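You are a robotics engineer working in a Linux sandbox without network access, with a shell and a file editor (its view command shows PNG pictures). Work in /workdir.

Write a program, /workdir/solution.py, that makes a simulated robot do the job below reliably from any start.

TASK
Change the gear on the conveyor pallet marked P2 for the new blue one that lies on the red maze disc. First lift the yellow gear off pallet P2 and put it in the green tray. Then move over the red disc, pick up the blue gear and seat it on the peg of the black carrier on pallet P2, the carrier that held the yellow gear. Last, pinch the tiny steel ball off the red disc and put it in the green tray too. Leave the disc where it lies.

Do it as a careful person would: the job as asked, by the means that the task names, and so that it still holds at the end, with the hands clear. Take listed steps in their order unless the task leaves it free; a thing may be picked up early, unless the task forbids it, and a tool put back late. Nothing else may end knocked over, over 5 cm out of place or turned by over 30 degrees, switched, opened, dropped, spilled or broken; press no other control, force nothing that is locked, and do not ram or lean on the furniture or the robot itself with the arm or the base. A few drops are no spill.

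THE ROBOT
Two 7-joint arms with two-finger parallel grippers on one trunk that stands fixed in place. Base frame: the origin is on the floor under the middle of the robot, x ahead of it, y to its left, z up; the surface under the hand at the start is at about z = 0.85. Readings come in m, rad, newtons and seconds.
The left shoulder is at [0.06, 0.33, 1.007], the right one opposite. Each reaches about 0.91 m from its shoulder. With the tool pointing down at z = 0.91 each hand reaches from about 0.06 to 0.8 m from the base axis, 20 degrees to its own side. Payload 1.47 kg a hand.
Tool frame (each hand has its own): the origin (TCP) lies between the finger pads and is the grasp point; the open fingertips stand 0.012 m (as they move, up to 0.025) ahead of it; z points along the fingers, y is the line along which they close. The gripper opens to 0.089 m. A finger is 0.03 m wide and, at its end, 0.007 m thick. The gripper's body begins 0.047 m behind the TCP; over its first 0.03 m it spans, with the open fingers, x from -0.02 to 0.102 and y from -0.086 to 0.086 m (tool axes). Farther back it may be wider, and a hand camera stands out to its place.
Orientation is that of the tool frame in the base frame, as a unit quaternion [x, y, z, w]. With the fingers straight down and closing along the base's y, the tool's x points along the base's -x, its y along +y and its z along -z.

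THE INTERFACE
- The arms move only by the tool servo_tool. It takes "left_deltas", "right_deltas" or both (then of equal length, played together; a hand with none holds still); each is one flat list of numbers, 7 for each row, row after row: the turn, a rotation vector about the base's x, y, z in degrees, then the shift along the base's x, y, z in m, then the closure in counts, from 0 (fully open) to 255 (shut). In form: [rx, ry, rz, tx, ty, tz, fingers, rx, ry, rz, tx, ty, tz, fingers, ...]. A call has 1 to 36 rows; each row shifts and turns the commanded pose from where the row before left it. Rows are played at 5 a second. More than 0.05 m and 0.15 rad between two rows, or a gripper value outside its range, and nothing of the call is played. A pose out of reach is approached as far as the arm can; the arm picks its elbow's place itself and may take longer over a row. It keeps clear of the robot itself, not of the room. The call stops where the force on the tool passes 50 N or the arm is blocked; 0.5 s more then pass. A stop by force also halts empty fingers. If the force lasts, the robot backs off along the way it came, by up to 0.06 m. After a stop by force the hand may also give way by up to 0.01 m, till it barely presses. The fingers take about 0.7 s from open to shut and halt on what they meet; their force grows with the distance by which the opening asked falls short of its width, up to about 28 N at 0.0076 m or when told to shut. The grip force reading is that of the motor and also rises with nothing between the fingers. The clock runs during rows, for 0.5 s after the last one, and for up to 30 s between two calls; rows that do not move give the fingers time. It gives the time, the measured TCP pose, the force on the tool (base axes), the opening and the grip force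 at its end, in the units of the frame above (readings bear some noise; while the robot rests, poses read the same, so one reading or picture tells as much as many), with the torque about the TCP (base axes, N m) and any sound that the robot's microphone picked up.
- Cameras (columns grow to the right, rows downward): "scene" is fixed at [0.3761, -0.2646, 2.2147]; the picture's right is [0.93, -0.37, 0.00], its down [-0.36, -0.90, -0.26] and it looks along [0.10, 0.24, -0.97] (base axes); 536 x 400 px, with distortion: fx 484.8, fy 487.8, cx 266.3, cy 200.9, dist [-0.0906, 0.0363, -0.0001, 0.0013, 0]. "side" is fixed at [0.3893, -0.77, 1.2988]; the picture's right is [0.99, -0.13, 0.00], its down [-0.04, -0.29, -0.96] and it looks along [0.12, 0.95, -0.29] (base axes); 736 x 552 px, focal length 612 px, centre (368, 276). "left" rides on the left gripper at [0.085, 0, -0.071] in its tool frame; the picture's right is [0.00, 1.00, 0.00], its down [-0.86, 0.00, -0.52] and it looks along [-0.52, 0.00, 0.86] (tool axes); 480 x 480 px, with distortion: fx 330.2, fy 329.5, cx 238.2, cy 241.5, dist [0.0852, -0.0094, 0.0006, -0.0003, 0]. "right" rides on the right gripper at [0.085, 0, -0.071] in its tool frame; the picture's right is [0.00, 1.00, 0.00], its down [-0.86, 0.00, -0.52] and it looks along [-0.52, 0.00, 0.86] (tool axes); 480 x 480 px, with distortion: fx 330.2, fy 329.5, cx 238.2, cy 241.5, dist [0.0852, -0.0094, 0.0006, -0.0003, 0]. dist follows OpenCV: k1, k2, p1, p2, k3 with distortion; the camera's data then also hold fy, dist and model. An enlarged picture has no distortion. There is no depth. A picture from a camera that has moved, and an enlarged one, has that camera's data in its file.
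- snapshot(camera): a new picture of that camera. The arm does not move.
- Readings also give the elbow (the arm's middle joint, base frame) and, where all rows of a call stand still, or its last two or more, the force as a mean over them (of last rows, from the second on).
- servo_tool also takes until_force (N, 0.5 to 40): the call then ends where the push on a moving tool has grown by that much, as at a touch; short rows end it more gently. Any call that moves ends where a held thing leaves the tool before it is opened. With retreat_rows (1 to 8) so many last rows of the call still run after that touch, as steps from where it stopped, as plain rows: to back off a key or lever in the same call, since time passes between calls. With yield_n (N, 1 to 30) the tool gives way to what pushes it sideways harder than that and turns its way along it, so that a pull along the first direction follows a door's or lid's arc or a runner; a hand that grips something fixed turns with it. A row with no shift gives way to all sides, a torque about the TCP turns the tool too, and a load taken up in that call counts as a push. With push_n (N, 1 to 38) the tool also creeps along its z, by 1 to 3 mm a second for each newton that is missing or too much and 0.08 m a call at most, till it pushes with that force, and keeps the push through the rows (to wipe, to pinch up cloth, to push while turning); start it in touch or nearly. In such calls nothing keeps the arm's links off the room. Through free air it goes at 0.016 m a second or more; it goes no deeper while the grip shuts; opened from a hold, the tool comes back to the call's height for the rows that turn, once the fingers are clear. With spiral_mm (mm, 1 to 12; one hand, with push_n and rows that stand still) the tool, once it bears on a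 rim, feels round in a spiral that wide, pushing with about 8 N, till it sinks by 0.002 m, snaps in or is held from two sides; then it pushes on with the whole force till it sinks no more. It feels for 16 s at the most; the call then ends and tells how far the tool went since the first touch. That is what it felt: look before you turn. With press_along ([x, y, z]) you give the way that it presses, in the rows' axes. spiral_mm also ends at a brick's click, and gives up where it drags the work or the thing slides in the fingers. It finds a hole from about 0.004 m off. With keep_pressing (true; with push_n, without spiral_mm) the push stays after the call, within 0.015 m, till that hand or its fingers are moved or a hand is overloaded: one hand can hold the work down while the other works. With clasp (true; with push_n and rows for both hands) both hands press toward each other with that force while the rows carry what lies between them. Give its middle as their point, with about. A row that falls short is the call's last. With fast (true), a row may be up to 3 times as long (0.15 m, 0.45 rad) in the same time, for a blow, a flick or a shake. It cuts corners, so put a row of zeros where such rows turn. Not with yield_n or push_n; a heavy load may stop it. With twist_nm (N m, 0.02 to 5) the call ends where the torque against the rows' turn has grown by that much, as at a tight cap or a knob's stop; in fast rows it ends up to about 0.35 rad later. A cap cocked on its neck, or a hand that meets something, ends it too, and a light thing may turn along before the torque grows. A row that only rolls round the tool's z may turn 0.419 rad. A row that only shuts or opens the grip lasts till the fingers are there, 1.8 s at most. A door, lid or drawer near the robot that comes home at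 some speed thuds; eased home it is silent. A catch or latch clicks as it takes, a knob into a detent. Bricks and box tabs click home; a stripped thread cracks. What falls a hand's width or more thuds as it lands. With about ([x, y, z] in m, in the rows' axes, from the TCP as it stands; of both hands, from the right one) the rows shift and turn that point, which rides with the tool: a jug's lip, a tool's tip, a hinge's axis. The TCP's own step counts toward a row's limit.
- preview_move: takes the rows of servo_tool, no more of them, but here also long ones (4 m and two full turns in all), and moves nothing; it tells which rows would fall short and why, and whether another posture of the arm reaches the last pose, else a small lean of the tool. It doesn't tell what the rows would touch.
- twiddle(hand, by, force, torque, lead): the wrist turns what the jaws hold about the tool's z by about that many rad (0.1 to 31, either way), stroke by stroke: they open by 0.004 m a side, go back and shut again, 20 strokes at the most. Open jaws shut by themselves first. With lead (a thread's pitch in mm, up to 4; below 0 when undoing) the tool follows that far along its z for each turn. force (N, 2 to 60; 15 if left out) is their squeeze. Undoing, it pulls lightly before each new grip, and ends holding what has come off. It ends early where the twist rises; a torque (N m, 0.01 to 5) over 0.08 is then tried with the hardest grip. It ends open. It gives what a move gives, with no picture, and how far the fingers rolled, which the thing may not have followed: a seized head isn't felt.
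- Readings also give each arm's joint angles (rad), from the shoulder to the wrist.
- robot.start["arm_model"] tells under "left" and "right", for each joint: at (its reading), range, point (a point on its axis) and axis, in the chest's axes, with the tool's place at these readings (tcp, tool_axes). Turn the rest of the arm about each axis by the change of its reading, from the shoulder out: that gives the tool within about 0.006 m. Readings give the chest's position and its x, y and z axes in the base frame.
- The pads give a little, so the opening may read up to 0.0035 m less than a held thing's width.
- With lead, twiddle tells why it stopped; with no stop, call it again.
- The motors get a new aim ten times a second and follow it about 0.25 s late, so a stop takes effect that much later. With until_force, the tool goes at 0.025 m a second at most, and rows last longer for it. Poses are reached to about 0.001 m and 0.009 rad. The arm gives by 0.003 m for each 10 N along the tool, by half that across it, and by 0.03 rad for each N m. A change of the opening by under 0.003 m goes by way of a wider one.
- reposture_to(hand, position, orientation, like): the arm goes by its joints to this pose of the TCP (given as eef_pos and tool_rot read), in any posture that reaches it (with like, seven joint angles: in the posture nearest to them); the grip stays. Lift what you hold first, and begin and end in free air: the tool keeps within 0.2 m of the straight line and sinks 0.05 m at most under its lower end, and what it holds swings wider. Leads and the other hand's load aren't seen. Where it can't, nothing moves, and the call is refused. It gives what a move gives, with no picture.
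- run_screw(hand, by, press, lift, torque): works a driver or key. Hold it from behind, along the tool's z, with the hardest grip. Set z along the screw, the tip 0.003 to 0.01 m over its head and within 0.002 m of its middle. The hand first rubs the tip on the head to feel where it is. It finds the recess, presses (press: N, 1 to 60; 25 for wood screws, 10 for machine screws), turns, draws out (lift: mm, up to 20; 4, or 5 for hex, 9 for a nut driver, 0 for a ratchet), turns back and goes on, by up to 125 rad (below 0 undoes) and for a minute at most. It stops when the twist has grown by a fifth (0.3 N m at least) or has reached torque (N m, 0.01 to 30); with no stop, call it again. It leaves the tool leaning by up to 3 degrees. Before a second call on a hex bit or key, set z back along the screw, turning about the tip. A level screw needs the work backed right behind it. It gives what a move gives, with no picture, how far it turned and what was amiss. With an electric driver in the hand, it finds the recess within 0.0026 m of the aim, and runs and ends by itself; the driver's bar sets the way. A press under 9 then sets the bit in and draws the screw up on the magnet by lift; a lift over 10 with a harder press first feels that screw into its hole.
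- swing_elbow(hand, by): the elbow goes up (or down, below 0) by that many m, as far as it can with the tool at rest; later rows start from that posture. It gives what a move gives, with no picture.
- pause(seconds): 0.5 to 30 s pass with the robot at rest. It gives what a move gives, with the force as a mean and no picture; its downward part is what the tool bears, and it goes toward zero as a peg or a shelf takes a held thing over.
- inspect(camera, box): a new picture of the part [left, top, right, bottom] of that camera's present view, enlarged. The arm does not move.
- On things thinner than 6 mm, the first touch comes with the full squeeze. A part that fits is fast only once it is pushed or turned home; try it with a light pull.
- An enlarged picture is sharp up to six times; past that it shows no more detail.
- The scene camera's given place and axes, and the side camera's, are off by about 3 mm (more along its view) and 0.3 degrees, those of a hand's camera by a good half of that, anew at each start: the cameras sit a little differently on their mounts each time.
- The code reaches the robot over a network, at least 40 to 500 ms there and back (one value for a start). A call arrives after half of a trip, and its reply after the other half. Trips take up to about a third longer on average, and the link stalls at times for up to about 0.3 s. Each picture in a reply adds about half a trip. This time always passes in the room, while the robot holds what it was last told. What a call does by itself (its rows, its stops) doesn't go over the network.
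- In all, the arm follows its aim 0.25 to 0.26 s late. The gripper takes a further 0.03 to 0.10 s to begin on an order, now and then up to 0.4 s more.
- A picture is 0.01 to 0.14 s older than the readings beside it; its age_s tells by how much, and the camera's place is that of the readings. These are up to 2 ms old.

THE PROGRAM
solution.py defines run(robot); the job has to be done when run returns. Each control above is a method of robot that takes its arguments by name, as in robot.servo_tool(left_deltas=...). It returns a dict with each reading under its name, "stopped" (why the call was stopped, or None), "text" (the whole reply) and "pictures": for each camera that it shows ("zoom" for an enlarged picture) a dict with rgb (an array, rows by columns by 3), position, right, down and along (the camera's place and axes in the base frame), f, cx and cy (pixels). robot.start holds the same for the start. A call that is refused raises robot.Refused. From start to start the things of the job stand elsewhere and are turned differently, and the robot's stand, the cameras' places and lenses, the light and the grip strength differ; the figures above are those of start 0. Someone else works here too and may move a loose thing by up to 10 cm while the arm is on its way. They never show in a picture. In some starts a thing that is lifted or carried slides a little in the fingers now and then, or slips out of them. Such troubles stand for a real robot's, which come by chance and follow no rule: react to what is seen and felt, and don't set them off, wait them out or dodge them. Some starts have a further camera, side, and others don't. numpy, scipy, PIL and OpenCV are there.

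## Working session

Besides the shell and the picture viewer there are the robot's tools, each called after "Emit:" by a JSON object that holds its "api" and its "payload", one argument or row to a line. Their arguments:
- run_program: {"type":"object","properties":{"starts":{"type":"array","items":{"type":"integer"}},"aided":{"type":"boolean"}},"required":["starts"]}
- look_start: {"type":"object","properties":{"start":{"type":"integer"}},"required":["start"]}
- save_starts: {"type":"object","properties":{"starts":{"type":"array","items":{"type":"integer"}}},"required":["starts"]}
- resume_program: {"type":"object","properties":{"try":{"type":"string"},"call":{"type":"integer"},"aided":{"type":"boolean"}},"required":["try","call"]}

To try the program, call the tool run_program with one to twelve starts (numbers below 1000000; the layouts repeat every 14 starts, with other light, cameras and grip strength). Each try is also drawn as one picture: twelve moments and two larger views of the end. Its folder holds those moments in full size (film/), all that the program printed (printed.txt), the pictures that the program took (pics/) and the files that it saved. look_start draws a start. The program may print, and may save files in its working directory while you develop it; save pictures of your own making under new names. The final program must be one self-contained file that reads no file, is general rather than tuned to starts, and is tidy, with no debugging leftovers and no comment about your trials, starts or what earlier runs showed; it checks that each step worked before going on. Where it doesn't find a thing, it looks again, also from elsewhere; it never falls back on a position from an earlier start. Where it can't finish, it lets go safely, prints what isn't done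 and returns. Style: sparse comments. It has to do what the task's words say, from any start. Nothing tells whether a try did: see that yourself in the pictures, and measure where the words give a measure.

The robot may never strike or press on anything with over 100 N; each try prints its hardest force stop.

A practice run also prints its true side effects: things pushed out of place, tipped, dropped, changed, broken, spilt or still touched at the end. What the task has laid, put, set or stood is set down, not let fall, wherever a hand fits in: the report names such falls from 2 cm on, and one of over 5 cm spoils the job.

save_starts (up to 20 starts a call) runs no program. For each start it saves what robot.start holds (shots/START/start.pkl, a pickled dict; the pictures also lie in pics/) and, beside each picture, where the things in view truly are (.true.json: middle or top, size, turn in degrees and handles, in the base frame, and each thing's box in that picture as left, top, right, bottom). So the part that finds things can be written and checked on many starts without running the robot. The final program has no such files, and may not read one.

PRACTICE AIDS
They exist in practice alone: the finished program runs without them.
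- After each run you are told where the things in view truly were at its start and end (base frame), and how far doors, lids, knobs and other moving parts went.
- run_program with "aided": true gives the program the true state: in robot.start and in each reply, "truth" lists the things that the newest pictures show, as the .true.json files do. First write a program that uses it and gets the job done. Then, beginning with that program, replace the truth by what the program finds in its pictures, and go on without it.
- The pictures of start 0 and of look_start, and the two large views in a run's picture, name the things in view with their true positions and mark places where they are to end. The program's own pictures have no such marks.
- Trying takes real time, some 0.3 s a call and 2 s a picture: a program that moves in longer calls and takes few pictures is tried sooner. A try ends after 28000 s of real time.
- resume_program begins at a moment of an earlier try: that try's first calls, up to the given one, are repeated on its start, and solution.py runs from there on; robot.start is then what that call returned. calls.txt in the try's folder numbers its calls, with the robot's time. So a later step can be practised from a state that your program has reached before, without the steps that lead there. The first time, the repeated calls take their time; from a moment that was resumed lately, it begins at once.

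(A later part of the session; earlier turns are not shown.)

View /workdir/pics/m_scene.png

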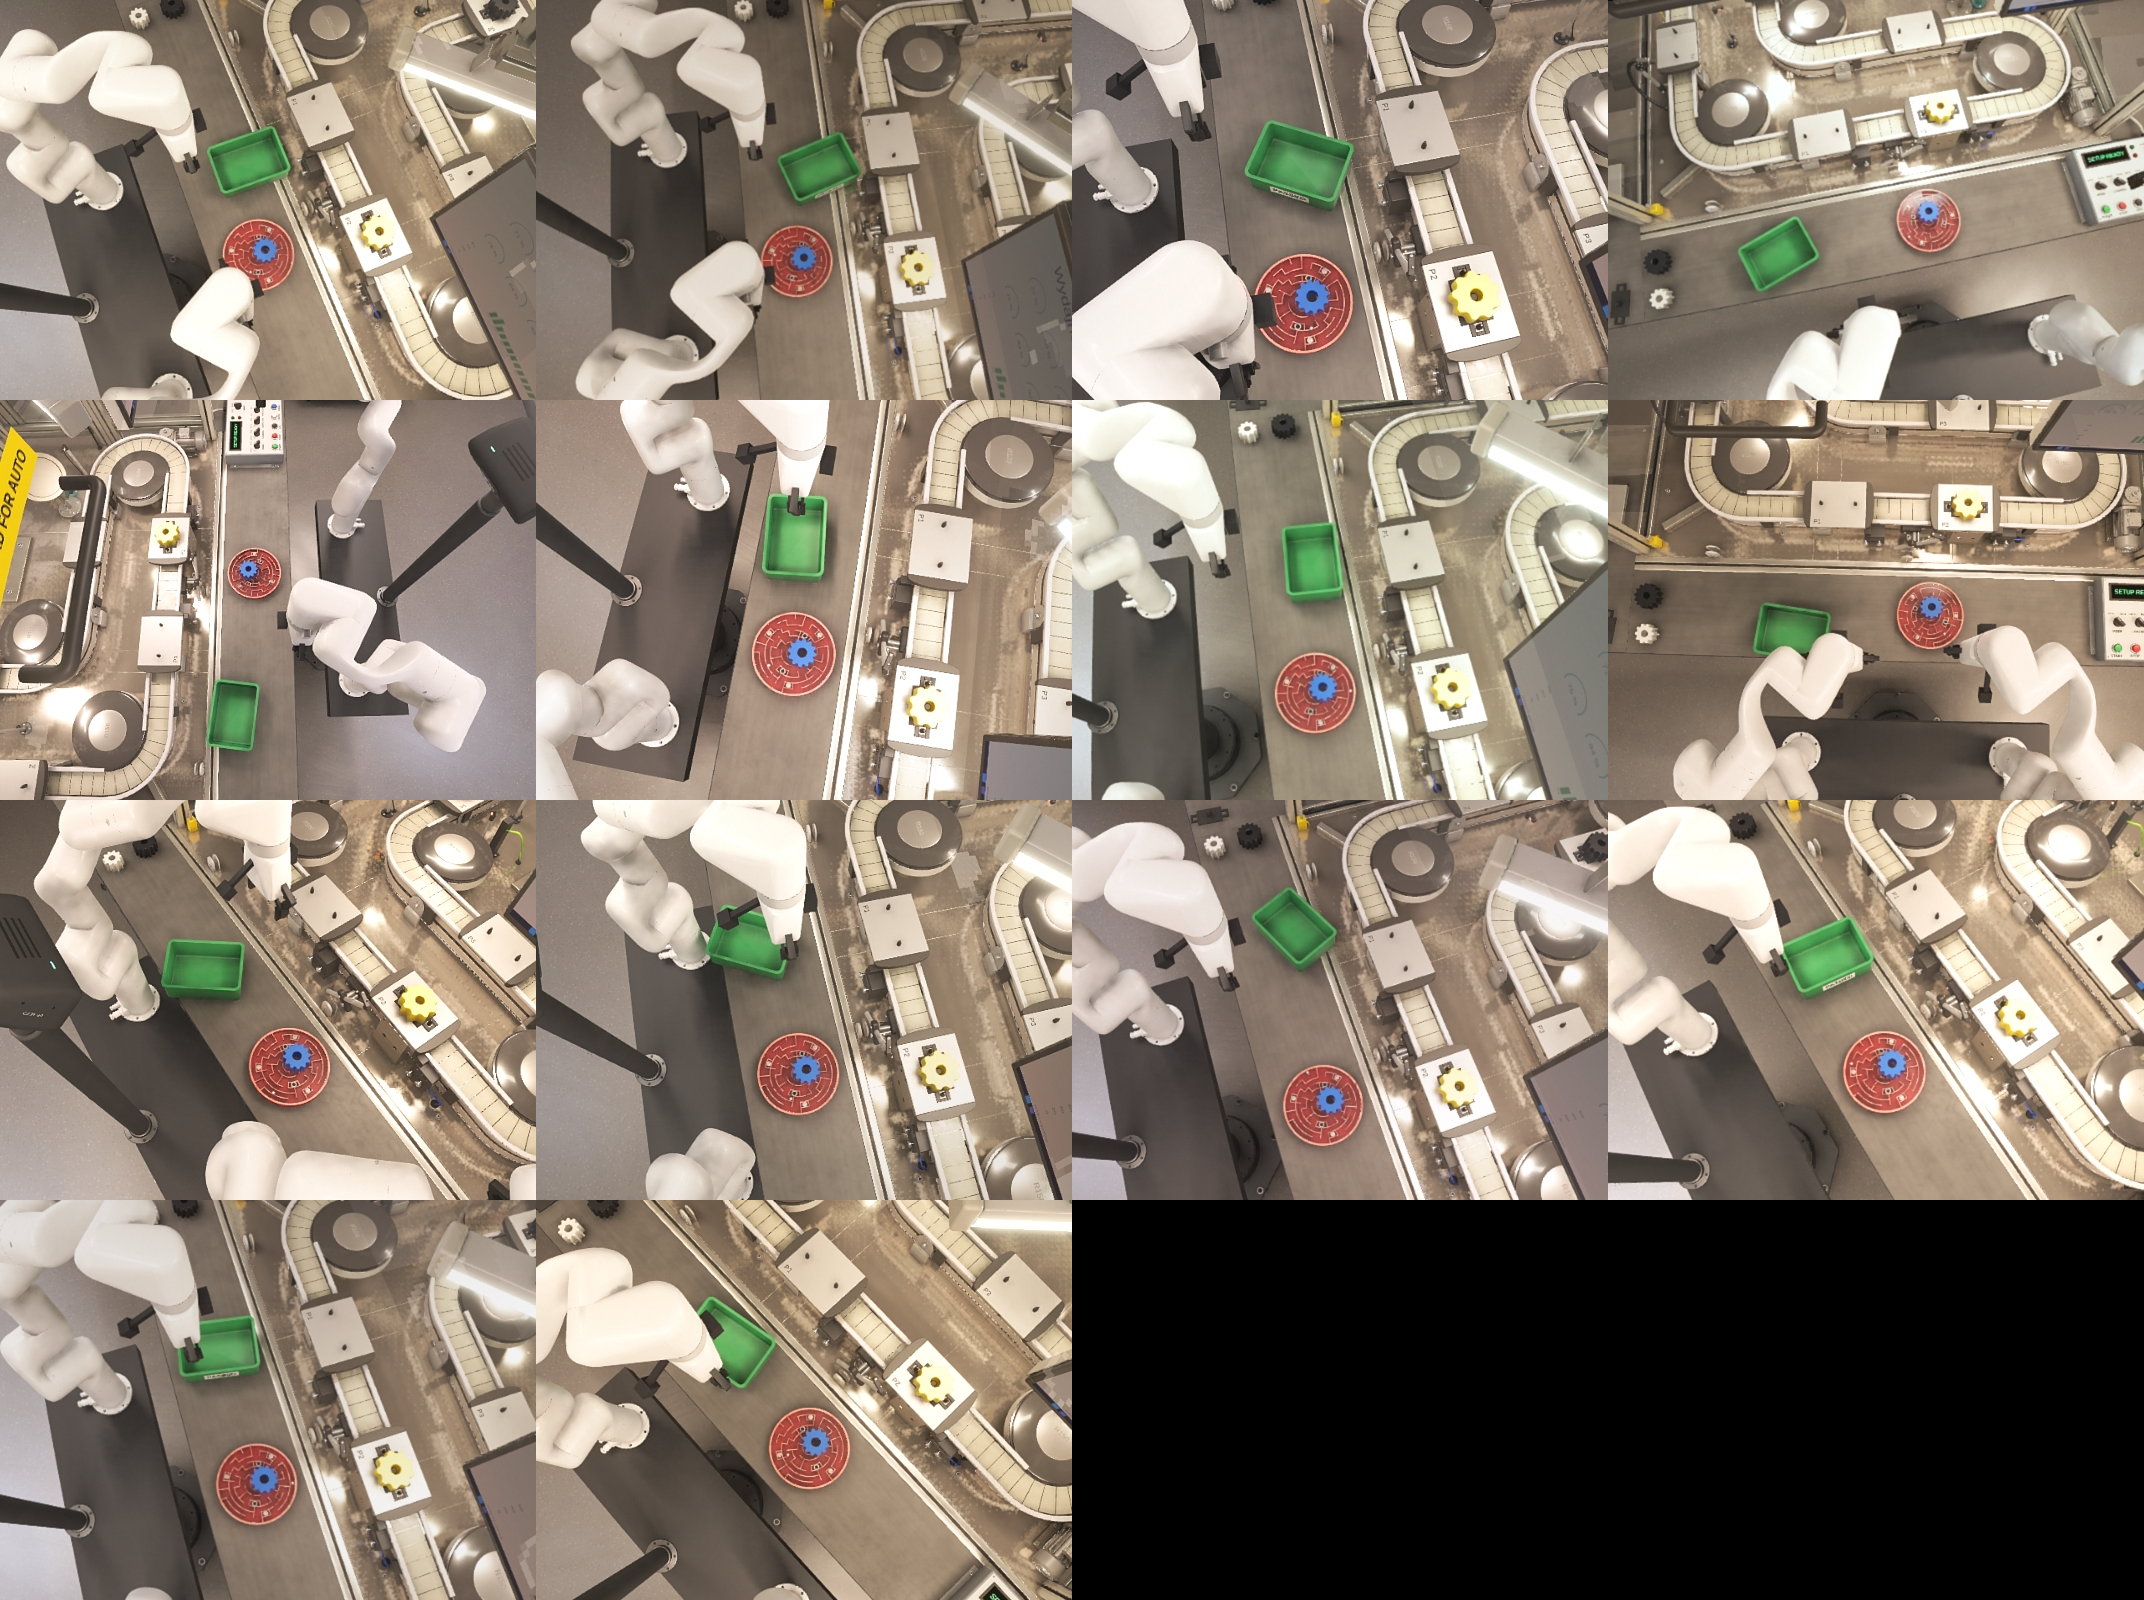

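View /workdir/pics/m_side.png

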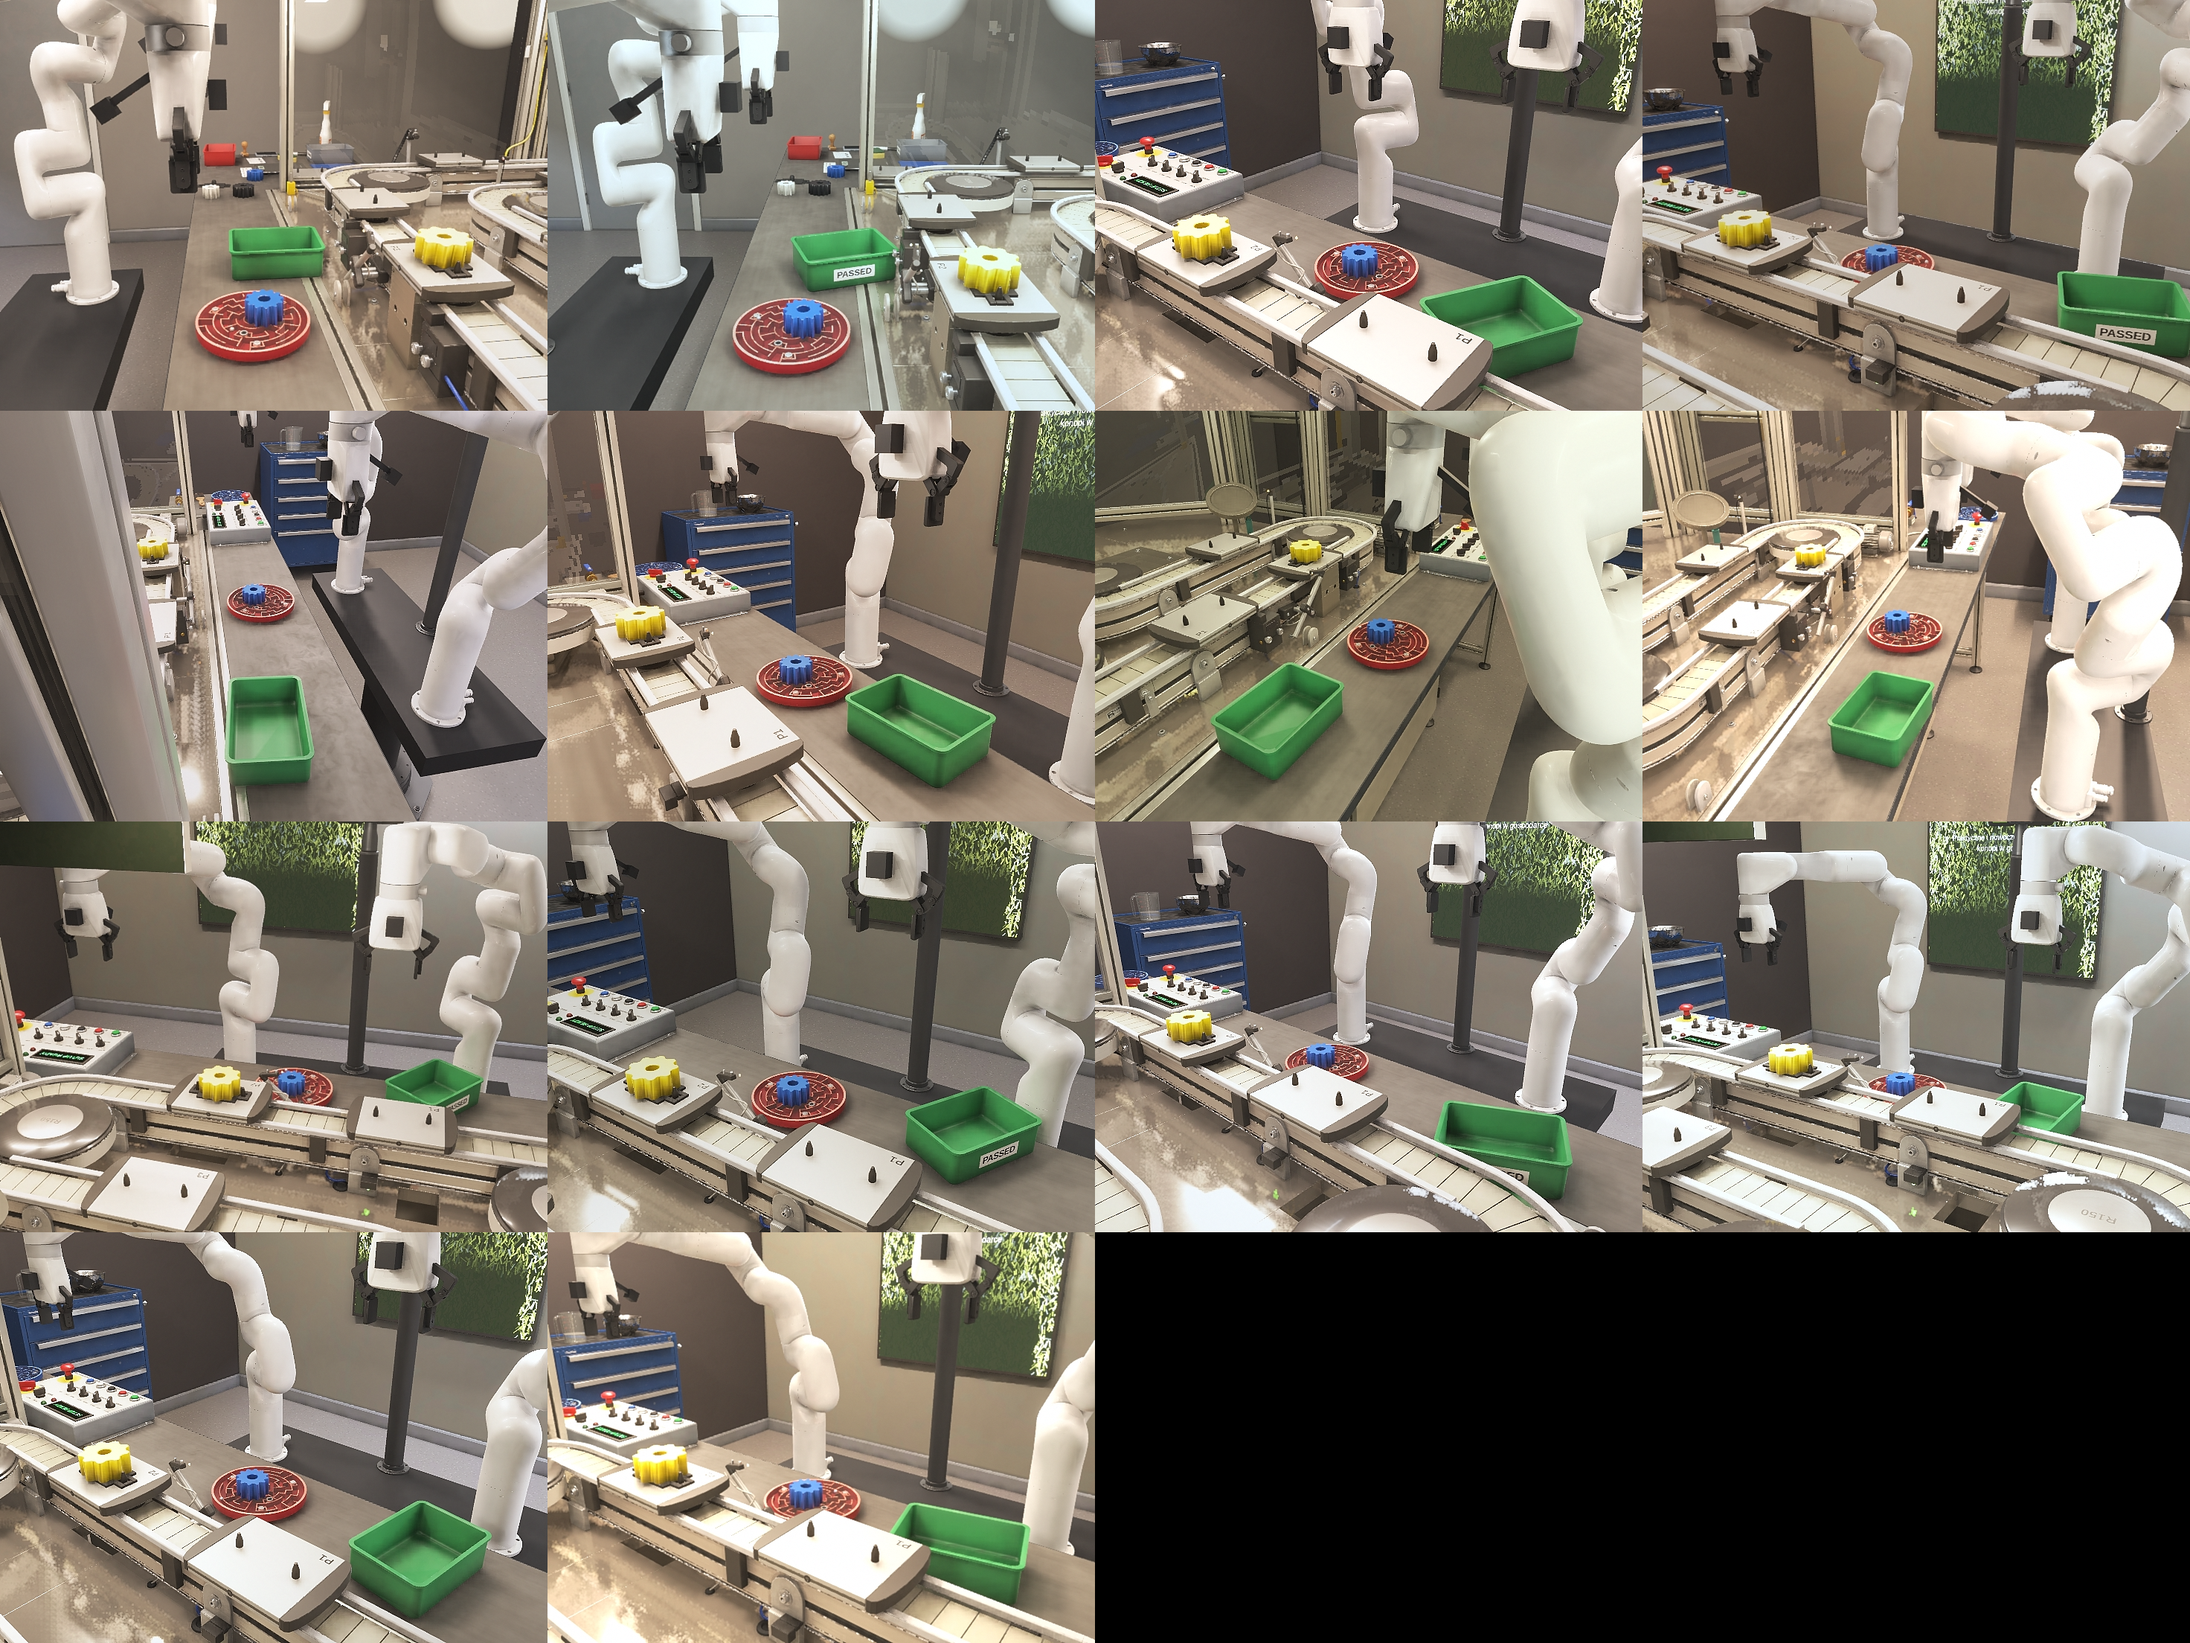

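```bash
cd /workdir; mkdir -p dev; cat > dev/lib0.py <<'E'
import numpy as np, cv2, pickle
from scipy.spatial.transform import Rotation as Rot
def tool_rot(az, tilt):
    # camera side (tool x) toward azimuth az, fingers leaning that way by tilt
    a=np.radians(az); t=np.radians(tilt)
    h=np.array([np.cos(a),np.sin(a),0]); up=np.array([0,0,1.])
    z=h*np.sin(t)-up*np.cos(t); x=h*np.cos(t)+up*np.sin(t)
    return np.column_stack([x,np.cross(z,x),z])
class B:
    def __init__(s,robot):
        s.r=robot; s.last=robot.start; s.grip={'left':0,'right':0}; s.n=0
    def pos(s,h): return np.array(s.last[h+'_eef_pos'])
    def R(s,h): return Rot.from_quat(s.last[h+'_tool_rot']).as_matrix()
    def rows(s,h,p,R,step=0.04,ang=8.0):
        d=np.array(p)-s.pos(h); rv=np.degrees(Rot.from_matrix(R@s.R(h).T).as_rotvec())
        n=int(max(1,np.ceil(np.linalg.norm(d)/step),np.ceil(np.linalg.norm(rv)/ang)))
        return [list(rv/n)+list(d/n)+[s.grip[h]] for _ in range(n)]
    def play(s,h,rows,**k):
        for i in range(0,len(rows),36):
            s.last=s.r.servo_tool(**{h+'_deltas':[float(v) for r in rows[i:i+36] for v in r]},**k)
            if s.last['stopped']: print('STOP',s.last['stopped']); break
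        return s.last
    def move(s,h,p,R=None,step=0.04,**k):
        R=s.R(h) if R is None else R
        s.play(h,s.rows(h,p,R,step),**k)
        print(h,'err',np.round(s.pos(h)-p,4),np.round(np.degrees(Rot.from_matrix(s.R(h)@R.T).as_rotvec()),2),s.last[h+'_joint angles'],'F',s.last[h+'_force'],'t',s.last['time_s'])
    def fingers(s,h,c):
        s.grip[h]=c; s.play(h,[[0]*6+[c]]*2); print('grip',c,s.last[h+'_gripper_width'],s.last[h+'_grasp_force'])
    def save(s,name,rep):
        pickle.dump({k:v for k,v in rep.items()},open(name+'.pkl','wb'))
    def snap(s,cam,name):
        rep=s.r.snapshot(camera=cam); s.save(name,rep); return rep
    def zoom(s,cam,box,name):
        rep=s.r.inspect(camera=cam,box=[int(b) for b in box]); s.save(name,rep); return rep
def proj(pic,P):
    d=np.array(P)-pic['position']; z=d@pic['along']; x=d@pic['right']/z; y=d@pic['down']/z
    if 'dist' in pic:
        k1,k2,p1,p2,k3=pic['dist']; r2=x*x+y*y; g=1+k1*r2+k2*r2**2+k3*r2**3
        x,y=x*g+2*p1*x*y+p2*(r2+2*x*x),y*g+p1*(r2+2*y*y)+2*p2*x*y
    return np.array([pic['f']*x+pic['cx'],pic.get('fy',pic['f'])*y+pic['cy']]).T
def truth(rep): return {t['name']:t for t in (rep['truth']['things'] if isinstance(rep['truth'],dict) else rep['truth'])}
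E
cat dev/lib0.py > solution.py; cat >> solution.py <<'E'
def run(robot):
    b=B(robot); T=truth(robot.start); print(robot.start['truth'])
    Y=np.array(T['9-tooth gear']['centre']); G=np.array(T['12-tooth gear']['centre'])
    az=np.degrees(np.arctan2(Y[1]+.33,Y[0]-.06))
    h='right'
    R=tool_rot(az,35)
    rows=b.rows(h,Y+[-0.05,0,0.1],R)
    rep=robot.preview_move(right_deltas=[float(v) for r in rows for v in r]); print(rep)
    p=np.array([0.45,-0.25,1.15])
    b.move(h,p,tool_rot(100,0))
    print({k:v for k,v in b.last.items() if k not in('pictures','truth')}, list(b.last['pictures']))
    b.move(h,p,tool_rot(az,35))
    b.move(h,Y+[-0.04,0,0.1],R)
    rep=b.snap('right','y'); print({k:v for k,v in rep.items() if k not in('pictures','truth')}); print(rep['truth'])
    u=proj(rep['pictures']['right'],Y)
    rep=b.zoom('right',[u[0]-100,u[1]-100,u[0]+100,u[1]+100],'yz'); print({k:v for k,v in rep['pictures']['zoom'].items() if k!='rgb'},rep['pictures']['zoom']['rgb'].shape, rep['text'])
    b.snap('scene','s');b.snap('side','sd')
    b.move(h,G+[-0.04,0,0.25],R)
    b.move(h,G+[-0.06,-0.01,0.10],R)
    rep=b.snap('right','g')
    u=proj(rep['pictures']['right'],G+[-0.02,0,-0.02])
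    rep=b.zoom('right',[u[0]-160,u[1]-160,u[0]+160,u[1]+160],'gz')
    print(truth(rep))
    for c in (50,100,150,200,220,240,255,0): 
        b.fingers(h,c); b.snap('right','f%d'%c)
    rep=robot.preview_move(right_deltas=[0,0,0,0.1,0,0,0]*5); print(rep)
E
```

```text
(no output)
```

Emit:
{"api": "run_program", "payload": {
  "starts": [3],
  "aided": true
}}

```text
start 3: the program crashed; ended at 6 s after 6 calls; force stops 0; side effects: none; picture: runs/002_start3/film.png
truly, at the start (base frame, m): 9-tooth gear middle [0.783, -0.094, 1.026], turned -73.0 degrees; good tray top [0.471, 0.461, 0.854], turned 110.0 degrees; 12-tooth gear middle [0.51, -0.01, 0.892], turned -90.0 degrees; carrier top [0.782, -0.093, 1.008], turned -90.0 degrees; start button middle [0.402, -0.557, 0.918], slid to -0.0 (shut 0.0, open 0.004); mode switch middle [0.478, -0.562, 0.924], turned to 0.0 degrees (shut 0.0, open 90.0); stop button middle [0.402, -0.613, 0.918], slid to -0.0 (shut 0.0, open 0.004); loading stop switch middle [0.478, -0.628, 0.924], turned to 0.0 degrees (shut 0.0, open 90.0); jog button middle [0.402, -0.669, 0.918], slid to -0.0 (shut 0.0, open 0.004); inspection stop switch middle [0.478, -0.694, 0.924], turned to 0.0 degrees (shut 0.0, open 90.0); check button middle [0.402, -0.725, 0.918], slid to -0.0 (shut 0.0, open 0.004); ring light switch middle [0.478, -0.76, 0.924], turned to 0.0 degrees (shut 0.0, open 90.0); reset button middle [0.402, -0.781, 0.918], slid to -0.0 (shut 0.0, open 0.004); speed dial middle [0.562, -0.782, 0.924], turned to 90.0 degrees (shut 0.0, open 180.0); emergency stop middle [0.425, -0.865, 0.946], slid to 0.0 (shut 0.0, open 0.009)
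truly, at the end (base frame, m): 9-tooth gear middle [0.783, -0.094, 1.026], turned -73.0 degrees; good tray top [0.471, 0.461, 0.854], turned 110.0 degrees; 12-tooth gear middle [0.51, -0.01, 0.892], turned -90.0 degrees; carrier top [0.782, -0.093, 1.008], turned -90.0 degrees; mode switch middle [0.478, -0.562, 0.924], turned to 0.0 degrees (shut 0.0, open 90.0); start button middle [0.402, -0.557, 0.918], slid to -0.0 (shut 0.0, open 0.004); stop button middle [0.402, -0.613, 0.918], slid to -0.0 (shut 0.0, open 0.004); loading stop switch middle [0.478, -0.628, 0.924], turned to 0.0 degrees (shut 0.0, open 90.0); maze disc middle [0.49, -0.01, 0.862], turned -90.0 degrees; jog button middle [0.402, -0.669, 0.918], slid to -0.0 (shut 0.0, open 0.004); gear carrier middle [0.782, -0.093, 1.015], turned -90.0 degrees; conveyor pallet middle [0.782, -0.093, 0.995], turned -90.0 degrees
truly, parts that move: start button slides from 0 (shut) to 4 (open) mm: -0 at the start, -0 to -0 on the way, -0 at the end; mode switch turns from 0 (shut) to 90 (open) degrees: 0 at the start, 0 to 0 on the way, 0 at the end; stop button slides from 0 (shut) to 4 (open) mm: -0 at the start, -0 to -0 on the way, -0 at the end; loading stop switch turns from 0 (shut) to 90 (open) degrees: 0 at the start, 0 to 0 on the way, 0 at the end; jog button slides from 0 (shut) to 4 (open) mm: -0 at the start, -0 to -0 on the way, -0 at the end; inspection stop switch turns from 0 (shut) to 90 (open) degrees: 0 at the start, 0 to 0 on the way, 0 at the end; check button slides from 0 (shut) to 4 (open) mm: -0 at the start, -0 to -0 on the way, -0 at the end; ring light switch turns from 0 (shut) to 90 (open) degrees: 0 at the start, 0 to 0 on the way, 0 at the end
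92, 0.132], 'yaw': 110.0}, {'name': '12-tooth gear', 'centre': [0.51, -0.01, 0.892], 'size': [0.068, 0.068, 0.037], 'yaw': -90.0, 'tilt': 0, 'foot_top_z': [0.874, 0.911]}, {'name': 'carrier', 'top': [0.782, -0.093, 1.008], 'size': [0.08, 0.06], 'yaw': -90.0}, {'name': 'mode switch', 'centre': [0.478, -0.562, 0.924], 'handles': [[0.478, -0.562, 0.93]], 'moves': 'turns', 'axis': [0.0, 0.0, -1.0], 'pivot': [0.478, -0.562, 0.912], 'now': 0.0, 'shut_open': [0.0, 90.0]}, {'name': 'start button', 'centre': [0.402, -0.557, 0.918], 'handles': [[0.402, -0.557, 0.924]], 'moves': 'slides', 'axis': [0.0, 0.0, -1.0], 'now': -0.0, 'shut_open': [0.0, 0.004]}, {'name': 'stop button', 'centre': [0.402, -0.613, 0.918], 'handles': [[0.402, -0.613, 0.924]], 'moves': 'slides', 'axis': [0.0, 0.0, -1.0], 'now': -0.0, 'shut_open': [0.0, 0.004]}, {'name': 'loading stop switch', 'centre': [0.478, -0.628, 0.924], 'handles': [[0.478, -0.628, 0.93]], 'moves': 'turns', 'axis': [0.0, 0.0, -1.0], 'pivot': [0.478, -0.628, 0.912], 'now': 0.0, 'shut_open': [0.0, 90.0]}, {'name': 'maze disc', 'centre': [0.49, -0.01, 0.862], 'size': [0.2, 0.2, 0.024], 'yaw': -90.0, 'tilt': 0, 'foot_top_z': [0.85, 0.874]}, {'name': 'jog button', 'centre': [0.402, -0.669, 0.918], 'handles': [[0.402, -0.669, 0.924]], 'moves': 'slides', 'axis': [0.0, 0.0, -1.0], 'now': -0.0, 'shut_open': [0.0, 0.004]}, {'name': 'gear carrier', 'centre': [0.782, -0.093, 1.015], 'size': [0.126, 0.06, 0.025], 'yaw': -90.0, 'tilt': 0, 'foot_top_z': [1.003, 1.028]}, {'name': 'conveyor pallet', 'centre': [0.782, -0.093, 0.995], 'size': [0.202, 0.135, 0.058], 'yaw': -90.0, 'tilt': 0, 'foot_top_z': [0.966, 1.024]}]
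Traceback (most recent call last):
  File "solution.py", line 57, in run
    rep=b.zoom('right',[u[0]-100,u[1]-100,u[0]+100,u[1]+100],'yz'); print({k:v for k,v in rep['pictures']['zoom'].items() if k!='rgb'},rep['pictures']['zoom']['rgb'].shape, rep['text'])
  File "solution.py", line 34, in zoom
    rep=s.r.inspect(camera=cam,box=[int(b) for b in box]); s.save(name,rep); return rep
Refused: 903 is not a number from 0 to 480
```

```bash
cd /workdir/runs/002_start3; ls -R | head -50; cat calls.txt; tail -n +2 printed.txt | cut -c1-1800
```

```text
.:
calls.txt
film
film.png
pics
printed.txt
solution.py
y.pkl

./film:
00_0s.png
01_0s.png
02_0s.png
03_6s.png
04_6s.png
05_6s.png
06_6s.png
07_6s.png
08_6s.png
09_6s.png
10_6s.png
11_6s.png

./pics:
000_left.json
000_left.png
000_right.json
000_right.png
000_scene.json
000_scene.png
000_side.json
000_side.png
005_right.json
005_right.png
1 0.3 s preview_move
2 3.0 s servo_tool
3 4.0 s servo_tool
4 5.0 s servo_tool
5 5.3 s snapshot
{'stopped': None, 'text': 'right hand would fall short: row 7, 8, 9, 10, 11, 12, 13, 14, 15, 16, 17, 18, 19, 20, 21 (row 7: joint 7 at its end (1 is at the shoulder); short by 0.018 m and 0.105 rad; another posture of the arm reaches the last pose)', 'right hand would fall short': 'row 7, 8, 9, 10, 11, 12, 13, 14, 15, 16, 17, 18, 19, 20, 21 (row 7: joint 7 at its end (1 is at the shoulder); short by 0.018 m and 0.105 rad; another posture of the arm reaches the last pose)', 'truth': [{'name': '9-tooth gear', 'centre': [0.783, -0.094, 1.026], 'size': [0.083, 0.084, 0.037], 'yaw': -73.0, 'tilt': 0, 'foot_top_z': [1.008, 1.045]}, {'name': 'good tray', 'top': [0.471, 0.461, 0.854], 'size': [0.192, 0.132], 'yaw': 110.0}, {'name': '12-tooth gear', 'centre': [0.51, -0.01, 0.892], 'size': [0.068, 0.068, 0.037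], 'yaw': -90.0, 'tilt': 0, 'foot_top_z': [0.874, 0.911]}, {'name': 'carrier', 'top': [0.782, -0.093, 1.008], 'size': [0.08, 0.06], 'yaw': -90.0}, {'name': 'start button', 'centre': [0.402, -0.557, 0.918], 'handles': [[0.402, -0.557, 0.924]], 'moves': 'slides', 'axis': [0.0, 0.0, -1.0], 'now': -0.0, 'shut_open': [0.0, 0.004]}, {'name': 'mode switch', 'centre': [0.478, -0.562, 0.924], 'handles': [[0.478, -0.562, 0.93]], 'moves': 'turns', 'axis': [0.0, 0.0, -1.0], 'pivot': [0.478, -0.562, 0.912], 'now': 0.0, 'shut_open': [0.0, 90.0]}, {'name': 'stop button', 'centre': [0.402, -0.613, 0.918], 'handles': [[0.402, -0.613, 0.924]], 'moves': 'slides', 'axis': [0.0, 0.0, -1.0], 'now': -0.0, 'shut_open': [0.0, 0.004]}, {'name': 'loading stop switch', 'centre': [0.478, -0.628, 0.924], 'handles': [[0.478, -0.628, 0.93]], 'moves': 'turns', 'axis': [0.0, 0.0, -1.0], 'pivot': [0.478, -0.628, 0.912], 'now': 0.0, 'shut_open': [0.0, 90.0]}, {'name': 'jog button', 'centre': [0.402, -0.669, 0.
right err [-0.0078 -0.0625  0.011 ] [-0.09  0.07 19.33] [-2.436, -1.457, 0.419, 1.581, 1.272, 2.705, 3.056] F [-0.7, 0.3, -0.1] t 3.0
{'stopped': None, 'text': "time_s: 3.0\nleft_eef_pos: [0.232, 0.2205, 1.2467]\nleft_tool_rot: [0.0, 1.0, 0.0, 0.0]\nleft_force: [0.2, 0.2, 0.3]\nleft_moment: [0.01, 0.01, 0.02]\nleft_gripper_width: 0.0888\nleft_grasp_force: 0.0\nleft_joint angles: [0.929, -0.689, -0.148, 1.77, -0.106, 2.054, -2.379]\nleft_elbow: [-0.0253, 0.4518, 1.2643]\nright_eef_pos: [0.4422, -0.3125, 1.161]\nright_tool_rot: [0.505, 0.863, -0.001, 0.0]\nright_force: [-0.7, 0.3, -0.1]\nright_moment: [-0.05, 0.0, 0.01]\nright_gripper_width: 0.0888\nright_grasp_force: 0.1\nright_joint angles: [-2.436, -1.457, 0.419, 1.581, 1.272, 2.705, 3.056]\nright_elbow: [0.2925, -0.1632, 1.088]\nright hand out of reach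, approached as far as the arm can: row 9 (row 9: the arm would meet the robot's body; short by 0.015 m and 0.087 rad)\nright joints allow a turn about the tool's z of: [0.0, -6.283]\nchest position: [-0.0001, -0.0, 1.0069]\nchest axes: [[1.0, 0.0001, 0.0], [-0.0001, 1.0, 0.0], [0.0, 0.0, 1.0]]", 'time_s': 3.0, 'left_eef_pos': [0.232, 0.2205, 1.2467], 'left_tool_rot': [0.0, 1.0, 0.0, 0.0], 'left_force': [0.2, 0.2, 0.3], 'left_moment': [0.01, 0.01, 0.02], 'left_gripper_width': 0.0888, 'left_grasp_force': 0.0, 'left_joint angles': [0.929, -0.689, -0.148, 1.77, -0.106, 2.054, -2.379], 'left_elbow': [-0.0253, 0.4518, 1.2643], 'right_eef_pos': [0.4422, -0.3125, 1.161], 'right_tool_rot': [0.505, 0.863, -0.001, 0.0], 'right_force': [-0.7, 0.3, -0.1], 'right_moment': [-0.05, 0.0, 0.01], 'right_gripper_width': 0.0888, 'right_grasp_force': 0.1, 'right_joint angles': [-2.436, -1.457, 0.419, 1.581, 1.272, 2.705, 3.056], 'right_elbow': [0.2925, -0.1632, 1.088], 'right hand out of reach, approached as far as the arm can': "row 9 (row 9: the arm would meet the robot's body; short by 0.015 m and 0.087 rad)", "right jo
right err [-0.0092 -0.0621  0.0121] [-37.07  14.72  97.35] [-2.436, -1.454, 0.417, 1.58, 1.267, 2.707, 3.061] F [-0.2, -0.1, 0.3] t 4.0
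right err [-0.3022 -0.2181  0.036 ] [-37.07  14.72  97.35] [-2.436, -1.454, 0.417, 1.58, 1.267, 2.707, 3.061] F [0.2, 0.0, -0.4] t 5.0
{'stopped': None, 'text': 'taken', 'taken': ''}
[{'name': '9-tooth gear', 'centre': [0.783, -0.094, 1.026], 'size': [0.083, 0.084, 0.037], 'yaw': -73.0, 'tilt': 0, 'foot_top_z': [1.008, 1.045]}, {'name': 'good tray', 'top': [0.471, 0.461, 0.854], 'size': [0.192, 0.132], 'yaw': 110.0}, {'name': '12-tooth gear', 'centre': [0.51, -0.01, 0.892], 'size': [0.068, 0.068, 0.037], 'yaw': -90.0, 'tilt': 0, 'foot_top_z': [0.874, 0.911]}, {'name': 'carrier', 'top': [0.782, -0.093, 1.008], 'size': [0.08, 0.06], 'yaw': -90.0}, {'name': 'mode switch', 'centre': [0.478, -0.562, 0.924], 'handles': [[0.478, -0.562, 0.93]], 'moves': 'turns', 'axis': [0.0, 0.0, -1.0], 'pivot': [0.478, -0.562, 0.912], 'now': 0.0, 'shut_open': [0.0, 90.0]}, {'name': 'start button', 'centre': [0.402, -0.557, 0.918], 'handles': [[0.402, -0.557, 0.924]], 'moves': 'slides', 'axis': [0.0, 0.0, -1.0], 'now': -0.0, 'shut_open': [0.0, 0.004]}, {'name': 'stop button', 'centre': [0.402, -0.613, 0.918], 'handles': [[0.402, -0.613, 0.924]], 'moves': 'slides', 'axis': [0.0, 0.0, -1.0], 'now': -0.0, 'shut_open': [0.0, 0.004]}, {'name': 'loading stop switch', 'centre': [0.478, -0.628, 0.924], 'handles': [[0.478, -0.628, 0.93]], 'moves': 'turns', 'axis': [0.0, 0.0, -1.0], 'pivot': [0.478, -0.628, 0.912], 'now': 0.0, 'shut_open': [0.0, 90.0]}, {'name': 'maze disc', 'centre': [0.49, -0.01, 0.862], 'size': [0.2, 0.2, 0.024], 'yaw': -90.0, 'tilt': 0, 'foot_top_z': [0.85, 0.874]}, {'name': 'jog button', 'centre': [0.402, -0.669, 0.918], 'handles': [[0.402, -0.669, 0.924]], 'moves': 'slides', 'axis': [0.0, 0.0, -1.0], 'now': -0.0, 'shut_open': [0.0, 0.004]}, {'name': 'gear carrier', 'centre': [0.782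, -0.093, 1.015], 'size': [0.126, 0.06, 0.025], 'yaw': -90.0, 'tilt': 0, 'foot_top_z': [1.003, 1.028]}, {'name': 'conveyor pallet', 'centre': [0.782, -0.093, 0.995], 'size': [0.202,
Traceback (most recent call last):
  File "solution.py", line 57, in run
    rep=b.zoom('right',[u[0]-100,u[1]-100,u[0]+100,u[1]+100],'yz'); print({k:v for k,v in rep['pictures']['zoom'].items() if k!='rgb'},rep['pictures']['zoom']['rgb'].shape, rep['text'])
  File "solution.py", line 34, in zoom
    rep=s.r.inspect(camera=cam,box=[int(b) for b in box]); s.save(name,rep); return rep
Refused: 903 is not a number from 0 to 480
```

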